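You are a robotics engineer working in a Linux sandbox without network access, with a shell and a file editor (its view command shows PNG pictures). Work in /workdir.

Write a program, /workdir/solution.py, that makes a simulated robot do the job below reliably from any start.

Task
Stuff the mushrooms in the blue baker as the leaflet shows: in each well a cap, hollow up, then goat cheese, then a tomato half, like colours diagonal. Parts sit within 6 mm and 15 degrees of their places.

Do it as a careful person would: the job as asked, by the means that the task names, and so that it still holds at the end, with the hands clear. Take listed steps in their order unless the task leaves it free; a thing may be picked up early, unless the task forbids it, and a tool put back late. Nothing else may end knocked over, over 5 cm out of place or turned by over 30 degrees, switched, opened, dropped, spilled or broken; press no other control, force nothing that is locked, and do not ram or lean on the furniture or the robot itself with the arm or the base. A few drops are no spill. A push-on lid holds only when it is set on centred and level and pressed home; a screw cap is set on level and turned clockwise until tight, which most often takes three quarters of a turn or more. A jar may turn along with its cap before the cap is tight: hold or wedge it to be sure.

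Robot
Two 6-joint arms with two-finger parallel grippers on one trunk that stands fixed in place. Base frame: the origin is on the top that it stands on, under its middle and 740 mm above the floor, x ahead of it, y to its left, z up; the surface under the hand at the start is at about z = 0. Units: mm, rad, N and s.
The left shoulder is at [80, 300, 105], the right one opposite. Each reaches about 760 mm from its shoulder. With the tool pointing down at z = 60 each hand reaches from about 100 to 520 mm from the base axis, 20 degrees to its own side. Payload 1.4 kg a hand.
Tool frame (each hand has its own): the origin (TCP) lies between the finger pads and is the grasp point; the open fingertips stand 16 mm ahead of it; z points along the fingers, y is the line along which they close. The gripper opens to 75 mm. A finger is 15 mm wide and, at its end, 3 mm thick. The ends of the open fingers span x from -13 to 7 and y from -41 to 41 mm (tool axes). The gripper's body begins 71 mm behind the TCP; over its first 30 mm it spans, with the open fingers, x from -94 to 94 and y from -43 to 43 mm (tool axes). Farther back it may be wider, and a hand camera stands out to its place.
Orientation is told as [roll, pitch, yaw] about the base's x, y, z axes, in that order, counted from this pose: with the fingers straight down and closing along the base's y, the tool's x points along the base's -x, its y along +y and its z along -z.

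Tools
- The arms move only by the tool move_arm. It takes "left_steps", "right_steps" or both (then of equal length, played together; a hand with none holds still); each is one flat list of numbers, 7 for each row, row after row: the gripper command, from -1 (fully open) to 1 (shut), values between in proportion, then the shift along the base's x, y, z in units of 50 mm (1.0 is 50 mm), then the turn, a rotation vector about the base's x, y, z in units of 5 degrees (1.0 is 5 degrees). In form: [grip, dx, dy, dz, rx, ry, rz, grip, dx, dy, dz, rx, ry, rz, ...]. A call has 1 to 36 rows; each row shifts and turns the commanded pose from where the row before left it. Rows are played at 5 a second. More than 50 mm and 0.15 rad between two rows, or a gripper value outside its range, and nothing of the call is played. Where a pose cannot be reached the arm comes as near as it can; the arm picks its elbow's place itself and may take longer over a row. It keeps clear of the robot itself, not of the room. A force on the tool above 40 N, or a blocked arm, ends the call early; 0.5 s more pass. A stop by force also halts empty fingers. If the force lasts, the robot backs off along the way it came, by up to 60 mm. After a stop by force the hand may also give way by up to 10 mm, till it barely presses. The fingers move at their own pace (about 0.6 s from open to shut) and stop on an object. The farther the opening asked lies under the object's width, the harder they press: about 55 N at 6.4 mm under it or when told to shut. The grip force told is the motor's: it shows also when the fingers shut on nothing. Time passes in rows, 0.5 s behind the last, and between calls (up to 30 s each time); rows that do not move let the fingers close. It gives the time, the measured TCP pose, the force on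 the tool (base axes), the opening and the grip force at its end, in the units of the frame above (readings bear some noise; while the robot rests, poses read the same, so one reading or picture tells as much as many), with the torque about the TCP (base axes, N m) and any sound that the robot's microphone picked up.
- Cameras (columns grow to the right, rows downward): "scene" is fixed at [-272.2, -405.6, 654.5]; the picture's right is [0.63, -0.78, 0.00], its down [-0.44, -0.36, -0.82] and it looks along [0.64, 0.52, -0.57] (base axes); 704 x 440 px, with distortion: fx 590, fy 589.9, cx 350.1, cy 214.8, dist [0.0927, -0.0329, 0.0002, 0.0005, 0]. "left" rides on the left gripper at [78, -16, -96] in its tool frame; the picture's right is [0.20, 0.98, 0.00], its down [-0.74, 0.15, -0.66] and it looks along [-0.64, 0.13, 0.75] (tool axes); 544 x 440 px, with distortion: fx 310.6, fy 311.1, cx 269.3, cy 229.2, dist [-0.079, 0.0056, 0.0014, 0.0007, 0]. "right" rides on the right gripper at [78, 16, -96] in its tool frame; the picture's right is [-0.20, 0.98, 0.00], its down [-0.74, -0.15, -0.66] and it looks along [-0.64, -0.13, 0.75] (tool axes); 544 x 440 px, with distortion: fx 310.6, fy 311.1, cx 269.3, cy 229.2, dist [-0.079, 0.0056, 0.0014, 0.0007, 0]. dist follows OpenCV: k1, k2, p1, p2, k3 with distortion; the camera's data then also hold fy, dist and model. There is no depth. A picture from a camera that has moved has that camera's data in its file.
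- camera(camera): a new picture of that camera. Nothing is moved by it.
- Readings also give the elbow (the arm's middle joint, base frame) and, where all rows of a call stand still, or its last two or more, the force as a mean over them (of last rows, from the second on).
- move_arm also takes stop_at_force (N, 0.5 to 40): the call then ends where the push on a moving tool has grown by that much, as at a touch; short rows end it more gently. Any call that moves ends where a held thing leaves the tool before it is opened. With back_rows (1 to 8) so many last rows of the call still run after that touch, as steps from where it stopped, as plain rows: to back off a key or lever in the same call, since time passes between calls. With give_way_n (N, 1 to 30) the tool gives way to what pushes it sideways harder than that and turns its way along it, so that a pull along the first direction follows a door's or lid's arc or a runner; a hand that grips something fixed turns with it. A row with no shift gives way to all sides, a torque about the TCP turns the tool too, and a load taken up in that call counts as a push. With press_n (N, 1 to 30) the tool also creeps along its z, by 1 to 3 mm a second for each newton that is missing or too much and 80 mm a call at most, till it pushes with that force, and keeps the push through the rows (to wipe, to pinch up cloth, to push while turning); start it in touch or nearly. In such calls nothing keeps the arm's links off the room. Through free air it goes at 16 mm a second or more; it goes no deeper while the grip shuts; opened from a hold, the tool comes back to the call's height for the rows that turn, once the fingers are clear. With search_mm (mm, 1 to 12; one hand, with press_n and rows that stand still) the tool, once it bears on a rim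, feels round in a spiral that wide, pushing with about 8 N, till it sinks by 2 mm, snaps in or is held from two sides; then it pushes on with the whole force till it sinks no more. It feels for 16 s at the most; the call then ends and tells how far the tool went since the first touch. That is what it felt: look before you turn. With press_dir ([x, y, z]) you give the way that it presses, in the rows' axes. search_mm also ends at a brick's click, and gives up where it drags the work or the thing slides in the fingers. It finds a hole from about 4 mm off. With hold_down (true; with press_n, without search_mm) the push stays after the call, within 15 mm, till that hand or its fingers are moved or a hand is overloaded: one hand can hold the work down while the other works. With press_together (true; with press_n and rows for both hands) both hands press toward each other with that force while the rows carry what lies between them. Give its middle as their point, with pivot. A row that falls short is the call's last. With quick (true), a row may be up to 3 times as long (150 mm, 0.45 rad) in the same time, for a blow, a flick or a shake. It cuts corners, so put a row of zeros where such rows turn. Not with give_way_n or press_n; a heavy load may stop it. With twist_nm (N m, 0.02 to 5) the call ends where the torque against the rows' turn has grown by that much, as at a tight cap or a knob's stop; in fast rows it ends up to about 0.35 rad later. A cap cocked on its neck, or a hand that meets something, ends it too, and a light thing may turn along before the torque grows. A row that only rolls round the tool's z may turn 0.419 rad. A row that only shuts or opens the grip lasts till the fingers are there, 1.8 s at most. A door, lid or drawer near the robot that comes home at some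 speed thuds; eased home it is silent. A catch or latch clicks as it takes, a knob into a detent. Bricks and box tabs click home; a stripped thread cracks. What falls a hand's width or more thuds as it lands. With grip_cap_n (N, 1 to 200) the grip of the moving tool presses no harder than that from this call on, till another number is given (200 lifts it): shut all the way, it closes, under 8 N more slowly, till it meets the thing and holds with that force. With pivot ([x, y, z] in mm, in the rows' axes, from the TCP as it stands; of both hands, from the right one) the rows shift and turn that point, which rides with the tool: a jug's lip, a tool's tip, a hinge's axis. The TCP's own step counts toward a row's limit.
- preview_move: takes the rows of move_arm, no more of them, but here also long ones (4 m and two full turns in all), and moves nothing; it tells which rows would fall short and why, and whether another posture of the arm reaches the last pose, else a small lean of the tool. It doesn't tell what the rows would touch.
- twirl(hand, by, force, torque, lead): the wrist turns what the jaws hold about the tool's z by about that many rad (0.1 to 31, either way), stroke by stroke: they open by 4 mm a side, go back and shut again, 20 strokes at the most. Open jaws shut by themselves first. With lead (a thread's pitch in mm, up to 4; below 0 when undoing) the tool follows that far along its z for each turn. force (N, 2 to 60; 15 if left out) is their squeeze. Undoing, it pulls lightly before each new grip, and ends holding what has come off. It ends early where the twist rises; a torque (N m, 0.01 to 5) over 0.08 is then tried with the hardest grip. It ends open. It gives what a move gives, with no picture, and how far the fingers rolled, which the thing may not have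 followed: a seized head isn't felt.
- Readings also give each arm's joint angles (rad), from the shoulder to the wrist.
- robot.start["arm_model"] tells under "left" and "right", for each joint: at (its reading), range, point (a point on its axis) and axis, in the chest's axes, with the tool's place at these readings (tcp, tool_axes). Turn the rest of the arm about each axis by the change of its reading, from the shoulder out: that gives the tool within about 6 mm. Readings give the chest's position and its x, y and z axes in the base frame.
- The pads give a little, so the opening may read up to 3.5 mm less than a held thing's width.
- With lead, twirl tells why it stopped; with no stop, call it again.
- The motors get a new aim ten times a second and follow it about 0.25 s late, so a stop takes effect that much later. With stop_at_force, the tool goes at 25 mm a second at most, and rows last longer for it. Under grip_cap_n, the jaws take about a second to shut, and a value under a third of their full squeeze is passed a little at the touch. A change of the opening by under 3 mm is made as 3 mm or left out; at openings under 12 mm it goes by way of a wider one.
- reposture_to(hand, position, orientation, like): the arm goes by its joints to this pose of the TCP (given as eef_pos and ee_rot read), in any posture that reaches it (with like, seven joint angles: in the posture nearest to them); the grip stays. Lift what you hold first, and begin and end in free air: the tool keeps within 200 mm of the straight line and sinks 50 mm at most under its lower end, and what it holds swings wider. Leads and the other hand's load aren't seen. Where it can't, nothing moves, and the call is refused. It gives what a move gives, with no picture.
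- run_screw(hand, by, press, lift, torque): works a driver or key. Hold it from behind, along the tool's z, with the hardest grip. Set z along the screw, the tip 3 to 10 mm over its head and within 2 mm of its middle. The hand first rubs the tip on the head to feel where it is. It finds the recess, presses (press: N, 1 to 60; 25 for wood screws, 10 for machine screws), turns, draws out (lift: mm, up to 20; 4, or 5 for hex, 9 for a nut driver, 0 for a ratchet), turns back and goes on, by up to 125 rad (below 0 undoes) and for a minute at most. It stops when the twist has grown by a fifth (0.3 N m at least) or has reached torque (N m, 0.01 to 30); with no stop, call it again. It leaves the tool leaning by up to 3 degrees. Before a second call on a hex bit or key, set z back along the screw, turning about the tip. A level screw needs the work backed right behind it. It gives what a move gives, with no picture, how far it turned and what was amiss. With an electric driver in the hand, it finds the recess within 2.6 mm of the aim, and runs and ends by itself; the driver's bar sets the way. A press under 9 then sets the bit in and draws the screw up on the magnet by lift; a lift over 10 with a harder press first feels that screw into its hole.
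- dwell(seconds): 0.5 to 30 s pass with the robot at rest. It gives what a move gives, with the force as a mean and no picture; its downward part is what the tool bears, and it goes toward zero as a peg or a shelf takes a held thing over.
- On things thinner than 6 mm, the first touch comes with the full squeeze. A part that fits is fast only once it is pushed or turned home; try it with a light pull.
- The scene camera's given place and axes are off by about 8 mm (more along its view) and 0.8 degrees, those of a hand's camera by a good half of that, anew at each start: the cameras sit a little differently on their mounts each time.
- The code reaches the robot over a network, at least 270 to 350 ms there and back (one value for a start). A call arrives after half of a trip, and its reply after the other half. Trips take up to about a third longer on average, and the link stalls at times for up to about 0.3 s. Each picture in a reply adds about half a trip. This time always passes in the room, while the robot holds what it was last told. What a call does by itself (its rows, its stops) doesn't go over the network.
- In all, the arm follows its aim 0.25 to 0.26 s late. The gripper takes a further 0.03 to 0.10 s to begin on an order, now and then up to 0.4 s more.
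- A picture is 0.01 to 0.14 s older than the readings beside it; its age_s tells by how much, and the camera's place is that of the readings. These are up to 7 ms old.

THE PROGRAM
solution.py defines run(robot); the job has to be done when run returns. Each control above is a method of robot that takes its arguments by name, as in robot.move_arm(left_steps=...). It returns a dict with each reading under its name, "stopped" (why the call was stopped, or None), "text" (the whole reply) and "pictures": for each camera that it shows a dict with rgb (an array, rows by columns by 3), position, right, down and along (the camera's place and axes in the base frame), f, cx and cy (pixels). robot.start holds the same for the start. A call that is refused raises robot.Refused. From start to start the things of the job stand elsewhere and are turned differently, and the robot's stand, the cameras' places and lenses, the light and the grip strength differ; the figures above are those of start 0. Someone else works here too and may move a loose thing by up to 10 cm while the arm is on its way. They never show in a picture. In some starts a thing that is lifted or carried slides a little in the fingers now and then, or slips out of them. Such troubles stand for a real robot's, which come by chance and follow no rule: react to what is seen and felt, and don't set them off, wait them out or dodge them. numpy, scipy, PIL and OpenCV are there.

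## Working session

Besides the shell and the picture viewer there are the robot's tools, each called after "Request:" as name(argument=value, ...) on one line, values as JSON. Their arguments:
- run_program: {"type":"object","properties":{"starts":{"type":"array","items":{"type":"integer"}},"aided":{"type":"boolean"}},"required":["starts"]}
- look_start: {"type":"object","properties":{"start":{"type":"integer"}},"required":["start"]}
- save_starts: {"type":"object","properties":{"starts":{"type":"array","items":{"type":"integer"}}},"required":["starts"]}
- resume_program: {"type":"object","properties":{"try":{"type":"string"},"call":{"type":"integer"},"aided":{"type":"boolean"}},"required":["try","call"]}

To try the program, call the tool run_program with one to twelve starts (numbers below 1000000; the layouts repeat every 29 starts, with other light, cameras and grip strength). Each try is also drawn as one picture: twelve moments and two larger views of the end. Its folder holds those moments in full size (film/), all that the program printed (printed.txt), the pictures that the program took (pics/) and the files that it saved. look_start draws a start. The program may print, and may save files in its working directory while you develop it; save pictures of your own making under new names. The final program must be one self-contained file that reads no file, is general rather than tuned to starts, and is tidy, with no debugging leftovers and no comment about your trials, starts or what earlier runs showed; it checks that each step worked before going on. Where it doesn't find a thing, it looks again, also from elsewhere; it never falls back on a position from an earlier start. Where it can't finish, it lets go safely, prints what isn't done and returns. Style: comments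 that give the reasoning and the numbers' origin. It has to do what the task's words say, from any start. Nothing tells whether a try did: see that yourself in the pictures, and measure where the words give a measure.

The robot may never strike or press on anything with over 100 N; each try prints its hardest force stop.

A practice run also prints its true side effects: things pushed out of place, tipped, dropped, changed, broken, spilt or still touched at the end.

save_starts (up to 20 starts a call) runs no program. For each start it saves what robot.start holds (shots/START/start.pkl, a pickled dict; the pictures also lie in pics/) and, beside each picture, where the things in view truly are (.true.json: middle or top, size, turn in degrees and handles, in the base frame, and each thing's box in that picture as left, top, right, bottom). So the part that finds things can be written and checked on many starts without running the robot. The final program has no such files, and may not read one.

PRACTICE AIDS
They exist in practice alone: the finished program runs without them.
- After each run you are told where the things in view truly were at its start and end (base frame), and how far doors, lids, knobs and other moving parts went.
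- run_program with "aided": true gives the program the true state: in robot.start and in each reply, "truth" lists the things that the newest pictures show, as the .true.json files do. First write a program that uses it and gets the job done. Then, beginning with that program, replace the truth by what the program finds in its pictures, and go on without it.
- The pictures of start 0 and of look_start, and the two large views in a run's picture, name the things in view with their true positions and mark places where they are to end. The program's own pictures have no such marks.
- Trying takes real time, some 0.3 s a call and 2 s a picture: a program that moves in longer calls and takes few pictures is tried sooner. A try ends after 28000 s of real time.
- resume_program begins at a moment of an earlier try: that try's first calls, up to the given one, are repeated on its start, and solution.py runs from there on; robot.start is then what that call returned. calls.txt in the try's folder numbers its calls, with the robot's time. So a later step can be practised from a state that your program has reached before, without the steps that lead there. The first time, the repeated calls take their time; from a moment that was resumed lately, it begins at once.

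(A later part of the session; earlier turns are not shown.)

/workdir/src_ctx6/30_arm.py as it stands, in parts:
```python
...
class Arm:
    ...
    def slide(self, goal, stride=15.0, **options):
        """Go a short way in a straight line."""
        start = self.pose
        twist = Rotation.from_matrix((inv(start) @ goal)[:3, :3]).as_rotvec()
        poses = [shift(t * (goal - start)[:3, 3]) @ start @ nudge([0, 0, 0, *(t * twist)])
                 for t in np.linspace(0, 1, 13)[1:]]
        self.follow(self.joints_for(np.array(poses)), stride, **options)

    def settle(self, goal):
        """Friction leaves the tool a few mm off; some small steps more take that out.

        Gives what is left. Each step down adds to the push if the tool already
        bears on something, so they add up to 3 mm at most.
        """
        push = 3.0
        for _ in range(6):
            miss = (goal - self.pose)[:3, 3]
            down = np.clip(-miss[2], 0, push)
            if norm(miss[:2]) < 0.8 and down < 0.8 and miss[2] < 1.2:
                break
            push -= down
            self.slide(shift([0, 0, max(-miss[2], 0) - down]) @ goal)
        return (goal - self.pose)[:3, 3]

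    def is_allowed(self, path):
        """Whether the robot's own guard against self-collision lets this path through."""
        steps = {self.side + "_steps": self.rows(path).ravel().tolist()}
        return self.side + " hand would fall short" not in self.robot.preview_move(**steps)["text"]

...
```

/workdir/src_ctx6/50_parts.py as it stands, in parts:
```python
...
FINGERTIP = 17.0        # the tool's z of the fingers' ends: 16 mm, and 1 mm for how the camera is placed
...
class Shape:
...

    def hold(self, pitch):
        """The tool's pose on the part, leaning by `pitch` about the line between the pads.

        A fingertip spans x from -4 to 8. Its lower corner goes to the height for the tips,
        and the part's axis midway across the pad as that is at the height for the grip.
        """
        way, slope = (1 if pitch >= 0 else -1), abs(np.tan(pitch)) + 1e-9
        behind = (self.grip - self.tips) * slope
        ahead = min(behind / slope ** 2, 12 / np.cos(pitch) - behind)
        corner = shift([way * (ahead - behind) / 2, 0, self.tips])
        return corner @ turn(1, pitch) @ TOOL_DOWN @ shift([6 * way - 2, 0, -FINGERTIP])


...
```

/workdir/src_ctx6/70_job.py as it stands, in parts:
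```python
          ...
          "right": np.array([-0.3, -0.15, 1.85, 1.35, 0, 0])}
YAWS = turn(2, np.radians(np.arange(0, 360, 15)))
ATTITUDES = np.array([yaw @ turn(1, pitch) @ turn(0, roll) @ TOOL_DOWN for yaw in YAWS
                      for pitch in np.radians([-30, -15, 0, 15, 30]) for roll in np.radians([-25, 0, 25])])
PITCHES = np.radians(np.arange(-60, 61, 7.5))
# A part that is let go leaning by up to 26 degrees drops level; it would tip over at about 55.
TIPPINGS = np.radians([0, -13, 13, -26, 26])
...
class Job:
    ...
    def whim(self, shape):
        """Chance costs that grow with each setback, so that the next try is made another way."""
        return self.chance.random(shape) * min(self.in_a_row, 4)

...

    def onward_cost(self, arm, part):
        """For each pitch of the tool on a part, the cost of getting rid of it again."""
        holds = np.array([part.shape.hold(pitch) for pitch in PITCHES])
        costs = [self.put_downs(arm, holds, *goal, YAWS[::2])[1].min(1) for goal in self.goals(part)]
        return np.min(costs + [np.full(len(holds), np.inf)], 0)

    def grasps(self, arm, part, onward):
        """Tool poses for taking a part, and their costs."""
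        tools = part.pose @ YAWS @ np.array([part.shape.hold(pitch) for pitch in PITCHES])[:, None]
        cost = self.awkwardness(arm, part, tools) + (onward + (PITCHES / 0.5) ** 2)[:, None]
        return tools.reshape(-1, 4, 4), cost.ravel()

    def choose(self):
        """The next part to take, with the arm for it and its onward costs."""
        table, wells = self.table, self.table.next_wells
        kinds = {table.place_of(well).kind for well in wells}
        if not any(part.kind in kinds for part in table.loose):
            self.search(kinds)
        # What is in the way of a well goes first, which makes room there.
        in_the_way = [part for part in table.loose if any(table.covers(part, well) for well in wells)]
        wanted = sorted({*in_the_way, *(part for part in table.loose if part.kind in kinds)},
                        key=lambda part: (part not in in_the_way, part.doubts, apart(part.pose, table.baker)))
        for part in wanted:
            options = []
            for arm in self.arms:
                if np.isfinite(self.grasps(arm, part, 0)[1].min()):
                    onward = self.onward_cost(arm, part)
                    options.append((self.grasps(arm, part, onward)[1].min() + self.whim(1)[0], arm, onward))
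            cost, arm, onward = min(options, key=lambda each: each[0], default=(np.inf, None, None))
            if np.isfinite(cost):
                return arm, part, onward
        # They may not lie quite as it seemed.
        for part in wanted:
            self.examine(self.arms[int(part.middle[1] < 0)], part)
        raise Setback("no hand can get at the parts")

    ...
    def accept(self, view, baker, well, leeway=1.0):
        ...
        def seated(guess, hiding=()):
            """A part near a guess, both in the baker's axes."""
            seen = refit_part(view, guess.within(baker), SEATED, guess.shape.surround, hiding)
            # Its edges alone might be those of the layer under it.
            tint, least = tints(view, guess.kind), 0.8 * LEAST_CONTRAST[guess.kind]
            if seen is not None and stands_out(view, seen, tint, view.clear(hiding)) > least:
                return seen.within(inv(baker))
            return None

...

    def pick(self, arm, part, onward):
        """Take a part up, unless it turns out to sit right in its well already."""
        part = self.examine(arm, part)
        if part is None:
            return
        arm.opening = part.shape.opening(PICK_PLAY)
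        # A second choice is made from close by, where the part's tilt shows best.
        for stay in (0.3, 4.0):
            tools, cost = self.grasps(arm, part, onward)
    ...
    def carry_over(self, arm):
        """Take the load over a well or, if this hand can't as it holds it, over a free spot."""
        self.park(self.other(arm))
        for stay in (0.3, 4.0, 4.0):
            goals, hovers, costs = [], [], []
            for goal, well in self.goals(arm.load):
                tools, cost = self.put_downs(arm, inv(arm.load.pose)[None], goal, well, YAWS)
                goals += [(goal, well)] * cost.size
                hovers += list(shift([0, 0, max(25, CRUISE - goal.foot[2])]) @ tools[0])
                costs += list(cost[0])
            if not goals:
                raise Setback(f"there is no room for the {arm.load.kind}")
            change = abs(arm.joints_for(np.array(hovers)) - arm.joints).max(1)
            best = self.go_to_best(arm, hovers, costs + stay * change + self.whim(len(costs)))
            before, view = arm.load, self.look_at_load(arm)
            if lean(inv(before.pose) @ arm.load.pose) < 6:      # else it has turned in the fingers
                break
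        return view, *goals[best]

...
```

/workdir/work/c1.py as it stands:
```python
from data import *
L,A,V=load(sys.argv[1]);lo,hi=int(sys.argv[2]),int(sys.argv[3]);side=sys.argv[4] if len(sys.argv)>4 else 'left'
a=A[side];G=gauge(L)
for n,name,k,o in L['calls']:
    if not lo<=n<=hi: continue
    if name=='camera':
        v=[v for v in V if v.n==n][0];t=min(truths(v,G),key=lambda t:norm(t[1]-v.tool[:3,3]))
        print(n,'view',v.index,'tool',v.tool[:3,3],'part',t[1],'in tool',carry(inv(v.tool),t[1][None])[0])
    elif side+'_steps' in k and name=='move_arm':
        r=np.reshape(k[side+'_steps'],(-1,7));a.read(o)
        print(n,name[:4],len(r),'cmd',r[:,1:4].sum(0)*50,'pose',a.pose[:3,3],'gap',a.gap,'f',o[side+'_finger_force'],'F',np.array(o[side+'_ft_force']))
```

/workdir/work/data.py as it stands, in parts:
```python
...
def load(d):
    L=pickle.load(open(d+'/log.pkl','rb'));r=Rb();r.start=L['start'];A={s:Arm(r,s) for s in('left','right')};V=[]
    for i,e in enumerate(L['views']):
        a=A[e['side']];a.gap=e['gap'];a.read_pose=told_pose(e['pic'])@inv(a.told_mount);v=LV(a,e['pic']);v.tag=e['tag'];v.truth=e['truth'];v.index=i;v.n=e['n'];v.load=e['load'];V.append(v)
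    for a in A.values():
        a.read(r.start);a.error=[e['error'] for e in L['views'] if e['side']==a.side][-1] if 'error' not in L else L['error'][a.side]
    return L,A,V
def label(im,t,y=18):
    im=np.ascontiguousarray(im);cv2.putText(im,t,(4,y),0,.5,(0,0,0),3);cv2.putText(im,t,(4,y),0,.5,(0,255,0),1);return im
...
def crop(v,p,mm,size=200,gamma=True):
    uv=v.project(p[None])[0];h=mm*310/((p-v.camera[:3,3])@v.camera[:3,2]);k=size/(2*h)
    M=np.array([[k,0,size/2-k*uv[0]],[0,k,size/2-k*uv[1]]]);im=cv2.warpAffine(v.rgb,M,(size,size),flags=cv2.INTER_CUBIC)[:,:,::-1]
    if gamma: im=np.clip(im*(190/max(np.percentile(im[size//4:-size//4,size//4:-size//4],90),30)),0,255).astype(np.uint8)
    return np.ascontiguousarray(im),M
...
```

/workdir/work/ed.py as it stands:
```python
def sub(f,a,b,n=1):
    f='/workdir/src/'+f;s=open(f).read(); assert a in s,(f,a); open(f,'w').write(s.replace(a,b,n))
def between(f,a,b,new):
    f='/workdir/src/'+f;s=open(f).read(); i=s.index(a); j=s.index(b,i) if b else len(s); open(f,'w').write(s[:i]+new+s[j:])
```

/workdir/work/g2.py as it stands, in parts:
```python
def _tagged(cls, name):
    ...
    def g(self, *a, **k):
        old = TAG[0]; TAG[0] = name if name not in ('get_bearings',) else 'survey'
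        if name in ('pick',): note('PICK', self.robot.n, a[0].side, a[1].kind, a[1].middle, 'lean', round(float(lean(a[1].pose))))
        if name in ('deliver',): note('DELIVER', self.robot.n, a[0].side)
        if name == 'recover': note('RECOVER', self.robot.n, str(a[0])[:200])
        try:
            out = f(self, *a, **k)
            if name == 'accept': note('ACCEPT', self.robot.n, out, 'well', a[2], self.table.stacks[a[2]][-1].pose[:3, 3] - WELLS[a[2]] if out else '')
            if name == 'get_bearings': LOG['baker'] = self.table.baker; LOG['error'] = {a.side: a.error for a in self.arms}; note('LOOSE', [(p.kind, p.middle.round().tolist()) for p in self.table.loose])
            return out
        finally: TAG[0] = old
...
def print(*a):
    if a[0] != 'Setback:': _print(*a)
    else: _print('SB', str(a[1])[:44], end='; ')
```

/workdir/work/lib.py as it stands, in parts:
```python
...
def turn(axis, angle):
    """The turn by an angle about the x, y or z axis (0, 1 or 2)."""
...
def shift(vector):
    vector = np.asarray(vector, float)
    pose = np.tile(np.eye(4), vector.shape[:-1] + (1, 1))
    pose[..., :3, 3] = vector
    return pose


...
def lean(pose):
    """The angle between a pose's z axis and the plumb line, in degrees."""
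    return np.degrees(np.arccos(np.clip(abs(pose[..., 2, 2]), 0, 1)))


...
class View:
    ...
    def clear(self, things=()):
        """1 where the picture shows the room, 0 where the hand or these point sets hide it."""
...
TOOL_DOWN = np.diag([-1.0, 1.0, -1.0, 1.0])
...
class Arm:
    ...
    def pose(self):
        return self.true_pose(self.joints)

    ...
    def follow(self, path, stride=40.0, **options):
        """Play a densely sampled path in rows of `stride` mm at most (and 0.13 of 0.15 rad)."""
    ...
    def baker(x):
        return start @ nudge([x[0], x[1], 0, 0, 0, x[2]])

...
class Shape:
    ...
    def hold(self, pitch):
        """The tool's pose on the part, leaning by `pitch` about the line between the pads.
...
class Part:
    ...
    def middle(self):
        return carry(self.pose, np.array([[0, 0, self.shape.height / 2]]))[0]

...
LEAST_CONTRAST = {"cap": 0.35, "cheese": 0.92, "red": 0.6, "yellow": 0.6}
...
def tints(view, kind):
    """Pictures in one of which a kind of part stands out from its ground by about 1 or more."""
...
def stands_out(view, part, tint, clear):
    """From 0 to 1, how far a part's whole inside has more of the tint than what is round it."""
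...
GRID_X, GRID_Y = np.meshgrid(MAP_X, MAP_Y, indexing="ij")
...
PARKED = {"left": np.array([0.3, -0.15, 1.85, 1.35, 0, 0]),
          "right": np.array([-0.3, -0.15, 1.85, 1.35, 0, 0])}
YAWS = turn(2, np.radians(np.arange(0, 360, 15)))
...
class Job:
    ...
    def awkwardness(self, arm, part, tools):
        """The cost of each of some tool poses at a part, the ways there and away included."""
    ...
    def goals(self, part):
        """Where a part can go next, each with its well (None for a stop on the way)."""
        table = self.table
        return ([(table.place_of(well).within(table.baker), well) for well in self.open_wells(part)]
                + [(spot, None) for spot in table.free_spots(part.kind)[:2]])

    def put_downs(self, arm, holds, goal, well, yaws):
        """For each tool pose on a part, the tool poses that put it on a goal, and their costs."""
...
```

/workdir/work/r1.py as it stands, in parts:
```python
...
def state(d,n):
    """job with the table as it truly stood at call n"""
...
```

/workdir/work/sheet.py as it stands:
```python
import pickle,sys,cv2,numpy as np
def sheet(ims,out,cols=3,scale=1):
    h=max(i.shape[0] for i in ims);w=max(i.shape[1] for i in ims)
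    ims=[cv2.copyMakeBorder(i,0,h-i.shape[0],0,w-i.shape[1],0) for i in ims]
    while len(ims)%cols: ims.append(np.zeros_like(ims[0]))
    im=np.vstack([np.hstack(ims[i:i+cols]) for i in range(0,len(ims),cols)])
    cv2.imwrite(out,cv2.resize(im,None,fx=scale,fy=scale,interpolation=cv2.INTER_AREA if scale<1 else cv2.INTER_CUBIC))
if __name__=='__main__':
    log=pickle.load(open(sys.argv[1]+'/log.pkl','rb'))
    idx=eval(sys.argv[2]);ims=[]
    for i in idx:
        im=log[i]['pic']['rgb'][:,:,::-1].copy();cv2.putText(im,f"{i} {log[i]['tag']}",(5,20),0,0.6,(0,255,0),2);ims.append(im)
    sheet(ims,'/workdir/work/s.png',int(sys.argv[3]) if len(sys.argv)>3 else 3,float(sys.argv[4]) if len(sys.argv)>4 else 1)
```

View /workdir/work/s.png

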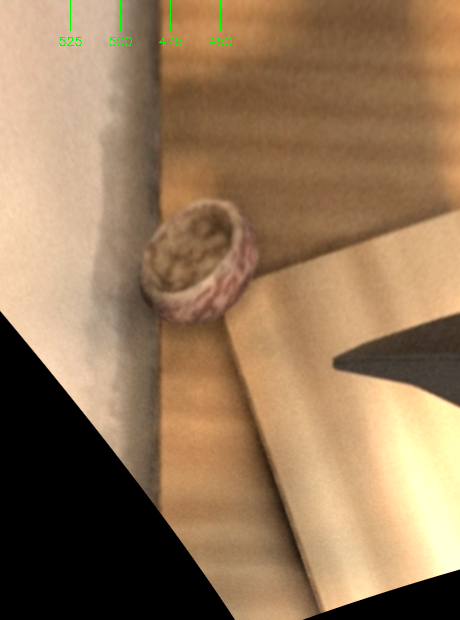

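View /workdir/runs/023_start63/film.png

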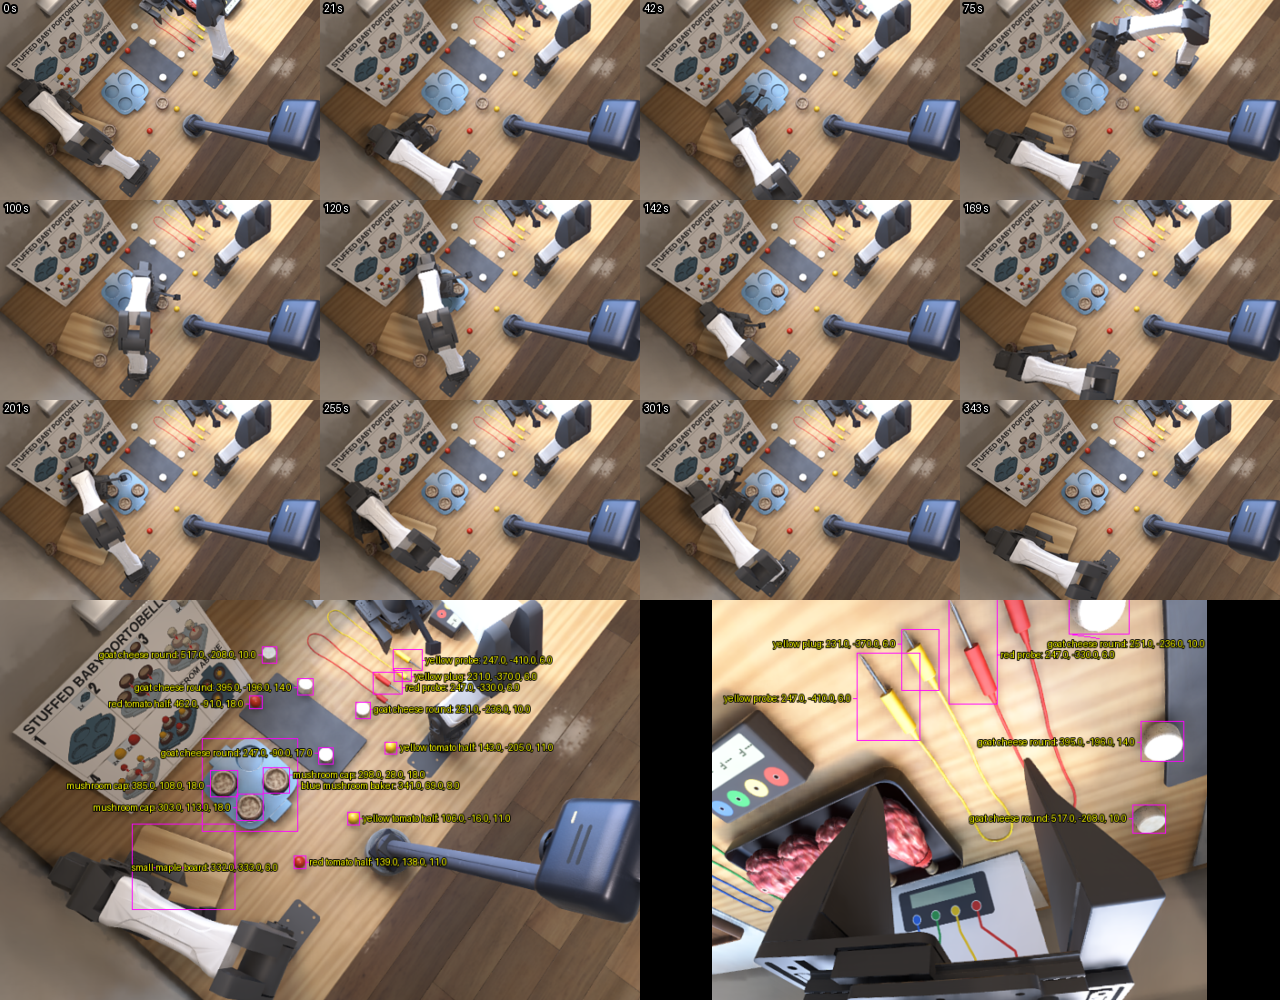

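```bash
cd /workdir/work; cat > r2.py <<'E'
from r1 import *
L,V,j=state('023_start63',143);T=j.table
fit=[f for e in L['views'] for f in e.get('fits',[]) if f[2] is not None and abs(f[2][1,3]-456)<20]
T.loose=[p for p in T.loose if abs(p.middle[1]-456)>20]+[Part('cap',fit[0][2])];p=T.loose[-1]
a=j.arms[0]
for b in j.arms: b.follow(np.linspace(b.joints,PARKED[b.side],10))
P=np.radians(np.arange(-82.5,83,7.5));Y=turn(2,np.radians(np.arange(0,360,7.5)))
for wall in (497.5,502):
  T.furniture[(GRID_Y<wall)&(GRID_Y>450)&(GRID_X<700)]=0
  for roll in (0,-12,12,-24,24):
    mid=shift([0,0,16]);R=mid@turn(0,np.radians(roll))@inv(mid)
    holds=np.array([R@p.shape.hold(x) for x in P])
    tools=p.pose@Y@holds[:,None]
    c=j.awkwardness(a,p,tools)
    on=np.min([j.put_downs(a,holds,*g,YAWS[::2])[1].min(1) for g in j.goals(p)],0)
    print(wall,roll,[(int(np.degrees(P[i])),k*7.5,round(c[i,k],1),round(on[i],1),int(lean(tools[i,k]))) for i,k in np.argwhere(np.isfinite(c)).tolist()][:8])
E
python3 r2.py | sed 's/np.float64//g'
```

```text
497.5 0 []
497.5 -12 []
497.5 12 [(52, 285.0, (12.3), (15.4), 36)]
497.5 -24 [(-67, 82.5, (10.4), (21.3), 43)]
497.5 24 [(45, 292.5, (9.8), (15.8), 30), (52, 277.5, (5.1), (16.4), 32), (52, 285.0, (3.4), (16.4), 35)]
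502 0 [(-59, 90.0, (16.2), (19.5), 39), (52, 270.0, (9.9), (14.6), 33), (52, 277.5, (11.2), (14.6), 36)]
502 -12 [(-59, 90.0, (11.1), (19.4), 37)]
502 12 [(52, 270.0, (9.4), (15.4), 30), (52, 277.5, (5.1), (15.4), 33), (52, 285.0, (7.8), (15.4), 36), (59, 255.0, (6.2), (17.5), 33)]
502 -24 [(-67, 75.0, (16.4), (21.3), 42), (-67, 82.5, (9.7), (21.3), 43), (-59, 82.5, (14.8), (19.4), 36), (-59, 90.0, (15.4), (19.4), 37)]
502 24 [(-67, 52.5, (16.6), (22.2), 41), (45, 292.5, (5.2), (15.8), 30), (52, 270.0, (5.0), (16.4), 30), (52, 277.5, (3.1), (16.4), 32), (52, 285.0, (3.2), (16.4), 35)]
```

```bash
cd /workdir/work; cat > /tmp/e.py <<'E'
from ed import *
sub('50_parts.py','''    def hold(self, pitch):
        """The tool's pose on the part, leaning by `pitch` about the line between the pads.

        A fingertip spans x from -4 to 8. Its lower corner goes to the height for the tips,
        and the part's axis midway across the pad as that is at the height for the grip.
        """''','''    def hold(self, pitch, roll):
        """The tool's pose on the part, leaning about the line between the pads and across it.

        A fingertip spans x from -4 to 8. Its lower corner goes to the height for the tips,
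        and the part's axis midway across the pad as that is at the height for the grip.
        """''')
sub('50_parts.py','''        corner = shift([way * (ahead - behind) / 2, 0, self.tips])
        return corner @ turn(1, pitch) @ TOOL_DOWN @ shift([6 * way - 2, 0, -FINGERTIP])''',
'''        corner = (shift([way * (ahead - behind) / 2, 0, self.grip]) @ turn(0, roll)
                  @ shift([0, 0, self.tips - self.grip]))
        return corner @ turn(1, pitch) @ TOOL_DOWN @ shift([6 * way - 2, 0, -FINGERTIP])''')
sub('70_job.py','''YAWS = turn(2, np.radians(np.arange(0, 360, 15)))
ATTITUDES = np.array([yaw @ turn(1, pitch) @ turn(0, roll) @ TOOL_DOWN for yaw in YAWS
''','''YAWS = turn(2, np.radians(np.arange(0, 360, 7.5)))
ATTITUDES = np.array([yaw @ turn(1, pitch) @ turn(0, roll) @ TOOL_DOWN for yaw in YAWS[::2]
''')
sub('70_job.py','''PITCHES = np.radians(np.arange(-60, 61, 7.5))
''','''# How the tool may lean on a part (pitch and roll). With a roll the pads meet it off square,
# which friction still holds; that is kept for parts that are hemmed in.
SQUARE_HOLDS, ALL_HOLDS = (np.radians([(pitch, roll) for roll in rolls for pitch in np.arange(-60, 61, 7.5)])
                           for rolls in ([0], [-20, -10, 0, 10, 20]))
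''')
between('70_job.py','    def onward_cost(','    def choose(','''    def grasps(self, arm, part, holds, costs):
        """Tool poses for taking a part with these holds from any side, and their costs."""
        tools = part.pose @ YAWS @ holds[:, None]
        return tools.reshape(-1, 4, 4), (self.awkwardness(arm, part, tools) + costs[:, None]).ravel()

    def plan(self, part, angles):
        """The better arm for a part, its holds and what each costs till the part is put down; or None."""
        holds = np.array([part.shape.hold(*each) for each in angles])
        leaning, best = ((angles / [0.5, 0.2]) ** 2).sum(1), (np.inf, None)
        for arm in self.arms:
            taking = self.grasps(arm, part, holds, leaning)[1].reshape(len(holds), -1).min(1)
            if np.isfinite(taking.min()):
                onward = np.min([self.put_downs(arm, holds, *goal, YAWS[::4])[1].min(1)
                                 for goal in self.goals(part)] + [taking + np.inf], 0)
                cost = (taking + onward).min() + self.whim(1)[0]
                if cost < best[0]:
                    best = (cost, (arm, holds, leaning + onward))
        return best[1]

''')
between('70_job.py','        for part in wanted:\n            options','        # They may not lie','''        for angles in (SQUARE_HOLDS, ALL_HOLDS):
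            for part in wanted:
                plan = self.plan(part, angles)
                if plan is not None:
                    return part, *plan
''')
sub('70_job.py','"""The next part to take, with the arm for it and its onward costs."""','"""The next part to take, and the plan for it."""')
sub('70_job.py','def pick(self, arm, part, onward):','def pick(self, part, arm, holds, costs):')
sub('70_job.py','self.grasps(arm, part, onward)\n            hovers','self.grasps(arm, part, holds, costs)\n            hovers')
sub('70_job.py','goal, well, YAWS)','goal, well, YAWS[::2])')
E
cp /tmp/e.py e_tmp.py; python3 e_tmp.py; sed -i "s/a\[0\].side, a\[1\].kind, a\[1\].middle, 'lean', round(float(lean(a\[1\].pose))))/a[1].side, a[0].kind, a[0].middle, 'lean', round(float(lean(a[0].pose))), 'holds', len(a[2]))/" g2.py; python3 build.py devlog g2; grep -n "def plan" -B8 -A45 ../src/70_job.py | sed -n 20,70p; for r in 023_start70 023_start71 023_start69; do echo == $r; ./n.sh $r 6; done
```

```text
241-                    best = (cost, (arm, holds, leaning + onward))
242-        return best[1]
243-
244-    def choose(self):
245-        """The next part to take, and the plan for it."""
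246-        table, wells = self.table, self.table.next_wells
247-        kinds = {table.place_of(well).kind for well in wells}
248-        if not any(part.kind in kinds for part in table.loose):
249-            self.search(kinds)
250-        # What is in the way of a well goes first, which makes room there.
251-        in_the_way = [part for part in table.loose if any(table.covers(part, well) for well in wells)]
252-        wanted = sorted({*in_the_way, *(part for part in table.loose if part.kind in kinds)},
253-                        key=lambda part: (part not in in_the_way, part.doubts, apart(part.pose, table.baker)))
254-        for angles in (SQUARE_HOLDS, ALL_HOLDS):
255-            for part in wanted:
256-                plan = self.plan(part, angles)
257-                if plan is not None:
258-                    return part, *plan
259-        # They may not lie quite as it seemed.
260-        for part in wanted:
261-            self.examine(self.arms[int(part.middle[1] < 0)], part)
262-        raise Setback("no hand can get at the parts")
263-
264-    # ---- taking a part and putting it down
265-
266-    def withdraw(self, arm):
267-        """Lift the fingers out of whatever they are among, then back them away."""
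268-        if arm.pose[2, 3] < 90:
269-            arm.slide(shift([0, 0, 15]) @ arm.pose, stride=5.0)
270-            arm.slide(arm.pose @ shift([0, 0, 15 - HOVER]), stride=10.0)
271-
272-    def see_again(self, view, part, spread):
273-        """A loose part as this view has it."""
274-        table = self.table
275-        seen = refit_part(view, table.rested(part), spread)
== 023_start70
v72 cheese [0.3 -0.4 0.5] l3 z29.6 g32.0|v73 cheese [-0.4 -0.7 -0.1] l2 z21.1 g75.0|v73 cap [0.1 -0.3 -0. ] l1 z6.5 g75.0|ACCEPT 274 True well 0 [-0.4 -0.6 21. ]|PICK 274 right cheese [461.8 -143.9 7.1] l3|v74 cheese None g75.0|RECOVER 277 the cheese wasn't seen where it lay
v116 yellow [0.3 0.3 -0.5] l2 z48.1 g25.3
v117 yellow [0.2 0.2 -0.3] l3 z44.4 g25.3|v118 yellow [-2.9 -2.4 -0.2] l1 z41.8 g75.0|v118 cap [-0.8 -0.2 0. ] l1 z6.9 g75.0|ACCEPT 458 False well 3 |v118 yellow [-0.2 -0. -0.2] l1 z40.7 g75.0|RECOVER 458 the yellow sits askew

== 023_start71
v57 cheese [-0. -0.2 -0.4] l1 z40.2 g32.2|v58 cheese [0.3 -0.2 0.6] l2 z26.8 g32.2|v59 cheese [-0.3 0.5 0.5] l1 z26.2 g32.2|v60 cheese [-1.1 0.5 -0.1] l1 z19.4 g75.0|ACCEPT 217 False well 2 |v60 cheese [-1.5 1.5 0.6] l4 z20.5 g75.0|RECOVER 217 the cheese sits askew
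v65 cheese [0.6 -0.6 0. ] l1 z47.8 g31.6
v66 cheese [-0.2 0.1 -0.7] l1 z39.2 g31.6|v67 cheese [-0. 0.1 0.3] l1 z25.8 g31.6|v68 cheese [0.5 0.9 -0.3] l1 z21.4 g74.6|ACCEPT 247 False well 1 |v68 cheese [-0.6 1.4 0.7] l4 z20.7 g74.6|RECOVER 247 the cheese sits askew
v100 cap [-1. 0.1 -0.1] l1 z6.6 g75.0
ACCEPT 379 True well 1 [-0.7 -1. 41. ]|PICK 379 left yellow [423.8 -56.5 10.1] l1|v101 yellow [-0.3 0.1 -0.4] l1 z-0.4 g75.0|v102 yellow [2.9 -0.1 1.8] l2 z1.3 g54.0|v103 yellow [-2. 0.1 0.7] l0 z0.6 g39.0|RECOVER 391 the fingers don't get round the yellow

== 023_start69
ACCEPT 321 True well 2 [-0.7 0.8 21. ]|PICK 321 right cheese [357.4 -204.5 7.1] l1|v78 cheese [-0.3 0.8 -2.1] l2 z-2.0 g75.0|v79 cheese [-0.8 -0.3 -1.7] l3 z-2.4 g51.1|v80 cheese [-0.5 1.2 -2.5] l3 z-3.2 g47.9|STOPPED 335 move_arm stopped in row 4 (right hand): the held thing left the tool; the commanded pose is now th|RECOVER 335 stopped in row 4 (right hand): the held thing left the tool; the commanded pose is now the measure
```

```bash
cd /workdir/work; python3 c1.py ../runs/023_start69 328 336 right | cut -c1-200;  python3 c1.py ../runs/023_start71 386 392 left | cut -c1-200; cat > r4.py <<'E'
from data import *
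L,A,V=load('../runs/023_start71');ims=[]
for i in (60,68,58):
    v=V[i];kind,g,p=L['views'][i]['fits'][0];P=Part(kind,p)
    print(stands_out(v,P,tints(v,kind),v.clear()))
    im,M=crop(v,P.middle,45,400,False);ims.append(label(im,str(i)))
sheet(ims,'s.png',3,1)
E
python3 r4.py
```

```text
328 move 4 cmd [  0.4   3.6 -12.2] pose [ 356.3 -213.7   27.2] gap 47.9 f 0.6 F [ 3.1 -1.2 -0.7]
329 view 80 tool [ 356.6 -214.1   27. ] part [ 355.7 -206.6   10. ] in tool [ 0.4 -0.9 18.5]
330 move 1 cmd [-0.7  1.4 -2.2] pose [ 355.2 -213.4   24.5] gap 44.9 f 0.1 F [-2.6 -0.3  0.5]
331 move 1 cmd [0.6 0.6 0.3] pose [ 355.6 -211.7   24.4] gap 44.9 f 0.2 F [ 2.  -1.5 -0.7]
332 move 1 cmd [ 0.2 -1.1  0.3] pose [ 356.1 -212.2   24.7] gap 44.9 f 0.0 F [ 3.5 -2.3 -0.8]
333 move 10 cmd [0. 0. 0.] pose [ 356.1 -213.    24.7] gap 32.1 f 1.3 F [-1.2  1.4  0.1]
334 move 4 cmd [-0.2  0.  15.1] pose [ 356.1 -213.1   37.4] gap 32.1 f 0.8 F [-1.1  0.4 -0.9]
335 move 4 cmd [ -0.4 -13.8  32.2] pose [ 356.  -226.5   71. ] gap 0.0 f 0.1 F [-3.   0.2 -0.9]
386 move 3 cmd [-0.6 -1.4 -8.7] pose [429.7 -54.7  26.1] gap 39.0 f 0.0 F [ 2.1 -1.  -0.6]
387 view 103 tool [429.  -55.2  26.2] part [422.3 -57.3  11. ] in tool [ 3.2  4.9 15.7]
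388 move 1 cmd [-2.5  0.8 -3. ] pose [427.1 -53.4  22.5] gap 39.0 f 0.1 F [ 3.8 -2.7  0.8]
389 move 1 cmd [-0.6 -1.  -0.1] pose [425.3 -54.4  23.9] gap 39.0 f 0.1 F [-1.1  2.2 -1.7]
390 move 1 cmd [ 1.1 -0.  -0.1] pose [427.7 -55.4  25.2] gap 39.0 f 0.1 F [-7.5  6.2 -1.5]
391 move 1 cmd [-1.2  1.  -0.1] pose [426.1 -54.3  25.7] gap 39.0 f 0.0 F [-2.4  2.2 -0.3]
392 move 4 cmd [-0.2  0.1 15. ] pose [426.6 -54.5  41.8] gap 39.0 f 0.0 F [-3.1  3.9 -1.1]
0.7145447
0.6722025
0.8200261
```

View /workdir/work/s.png

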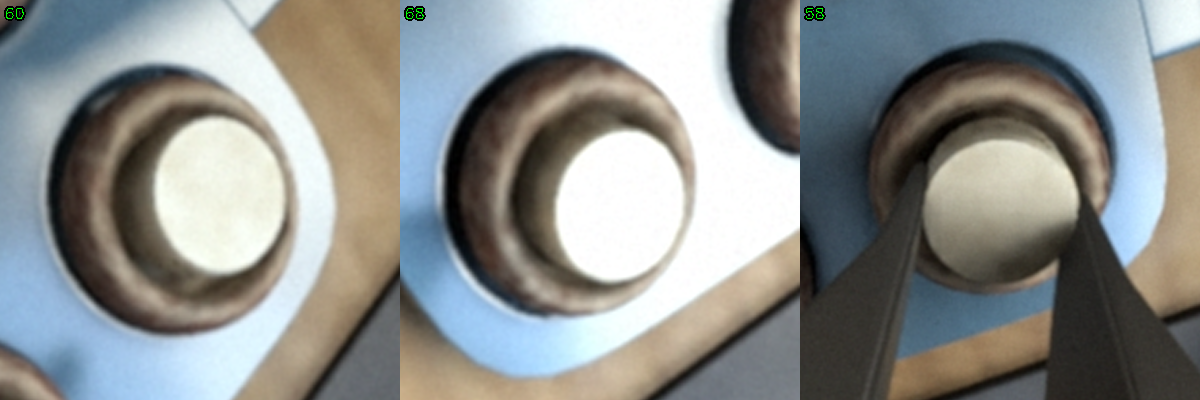

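```bash
cd /workdir/work; cat > sl.py <<'E'
import glob,pickle,sys,numpy as np,collections
F=collections.defaultdict(list)
for d in sorted(glob.glob('../runs/0[12]*/log.pkl')):
    if int(d[8:11])<int(sys.argv[1]): continue
    L=pickle.load(open(d,'rb'));C=L['calls'];kind=None
    picks=[(int(n.split()[1]),n.split()[3]) for n in L['notes'] if n.startswith('PICK')]
    for i,(n,name,k,o) in enumerate(C):
        kind=([p[1] for p in picks if p[0]<n] or [None])[-1]
        side='left' if 'left_steps' in k else 'right'
        if 'grip_cap_n' in k: g=i;F[kind].append([C[i+m][3].get(side+'_finger_force',np.nan) for m in (0,1,2)])
        if 'left the tool' in str(o.get('stopped')) or (name=='move_arm' and k[side+'_steps'][0]==1 and o[side+'_finger_gap']<10):
            print(d[8:19],n,kind,side,'calls since grip',i-g,[(c[3][side+'_finger_gap'],c[3][side+'_finger_force'],round(c[3][side+'_eef_pos'][2])) for c in C[g:i+1] if c[1]=='move_arm'][-5:])
for k,v in F.items(): v=np.array(v);print(k,len(v),np.nanpercentile(v[:,0],[0,10,50,90,100]),np.nanpercentile(v[:,1],[0,10,50,90,100]))
E
python3 sl.py 18
```

```text
018_start3/ 193 cap left calls since grip 50 [(57.1, 1.6, 45), (57.1, 1.2, 41), (57.1, 1.6, 84), (57.1, 1.6, 202), (40.1, 0.1, 111)]
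018_start3/ 220 cap left calls since grip 10 [(57.6, 1.3, 48), (57.6, 1.2, 41), (57.6, 1.0, 42), (57.6, 0.9, 88), (45.4, 0.1, 208)]
018_start3/ 525 cheese right calls since grip 0 [(0.0, 43.9, 51)]
019_start26 208 cheese left calls since grip 0 [(0.0, 0.0, 41)]
020_start56 245 cheese right calls since grip 0 [(0.0, 10.4, 37)]
022_start46 293 cheese left calls since grip 2 [(32.5, 2.2, 22), (32.5, 2.6, 33), (12.9, 0.2, 61)]
022_start59 272 cheese right calls since grip 18 [(33.6, 5.4, 73), (33.6, 5.3, 72), (33.6, 5.5, 73), (32.6, 0.1, 74), (5.2, 0.0, 75)]
023_start69 335 cheese right calls since grip 2 [(32.1, 1.3, 28), (32.1, 0.8, 40), (0.0, 0.1, 74)]
cap 120 [0.7  1.89 3.75 7.21 7.6 ] [0.3 1.8 3.5 7.2 7.6]
cheese 149 [ 0.   1.6  4.9  5.9 43.9] [ 0.    1.58  5.2   6.   44.2 ]
yellow 77 [0.5  0.86 2.9  5.54 6.1 ] [0.1  1.1  3.3  5.48 6.1 ]
red 54 [0.5  0.8  1.9  4.54 5.3 ] [0.   0.8  2.25 4.87 6.3 ]
```

```bash
cd /workdir/work; cat > e_tmp.py <<'E'
from ed import *
between('30_arm.py','        Gives what is left. Each step','    def is_allowed','''        Gives what is left. A step down that the tool doesn't follow adds to its push on
        whatever it may bear on, so such steps add up to 3 mm at most.
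        """
        ordered = lowest = self.pose[2, 3]
        for _ in range(6):
            miss, lowest = (goal - self.pose)[:3, 3], min(lowest, self.pose[2, 3])
            down = np.clip(-miss[2], 0, 3 - np.clip(lowest - ordered, 0, 3))
            if norm(miss[:2]) < 0.8 and down < 0.8 and miss[2] < 1.2:
                break
            ordered -= down
            self.slide(shift([0, 0, max(-miss[2], 0) - down]) @ goal)
        return (goal - self.pose)[:3, 3]

''')
sub('70_job.py','''            # Its edges alone might be those of the layer under it.
            tint, least = tints(view, guess.kind), 0.8 * LEAST_CONTRAST[guess.kind]
''','''            # Its edges alone might be those of the layer under it, so its colour has to show too,
            # though half of it may stand against a glare on the baker.
            tint, least = tints(view, guess.kind), min(0.8 * LEAST_CONTRAST[guess.kind], 0.5)
''')
E
python3 e_tmp.py; python3 build.py devlog g2; cat > r2.py <<'E'
from r1 import *
L,V,j=state('023_start63',143);T=j.table
fit=[f for e in L['views'] for f in e.get('fits',[]) if f[2] is not None and abs(f[2][1,3]-456)<20]
for b in j.arms: b.follow(np.linspace(b.joints,PARKED[b.side],10))
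for f in fit[:5]:
    T.loose=[p for p in T.loose if abs(p.middle[1]-456)>20]+[Part('cap',f[2])]
    t=time.time();p,a,h,c=j.choose();tools,cost=j.grasps(a,p,h,c);k=cost.argmin()
    print(p.middle,len(h),np.isfinite(cost).sum(),cost.min(),np.degrees(ALL_HOLDS[k//48]),time.time()-t)
E
python3 r2.py
```

```text
[171.5   4.7  12. ] 17 229 2.490987233078565 [  7.5 -20. ] 0.9193599224090576
[171.5   4.7  12. ] 17 229 2.490987233078565 [  7.5 -20. ] 0.9162003993988037
[171.5   4.7  12. ] 17 229 2.490987233078565 [  7.5 -20. ] 0.9287054538726807
[171.5   4.7  12. ] 17 229 2.490987233078565 [  7.5 -20. ] 0.9249751567840576
[171.5   4.7  12. ] 17 229 2.490987233078565 [  7.5 -20. ] 0.9170787334442139
```

```bash
cd /workdir/work; sed -i 's/if abs(p.middle\[1\]-456)>20\]/if p.kind!="cap"]/' r2.py; python3 r2.py
```

```text
[414.1 456.6  16.9] 85 2 27.57565963992694 [52.5 20. ] 1.6592528820037842
[414.1 455.7  18.1] 85 3 27.799842921888057 [52.5 20. ] 1.6673393249511719
[413.6 458.7  17.6] 85 1 27.993767906353835 [52.5 20. ] 1.6426606178283691
[414.8 457.5  18.1] 85 1 27.012566976882077 [60. 10.] 1.602550983428955
[416.1 456.   17.6] 85 2 26.959575242860307 [60. 10.] 1.6907522678375244
```

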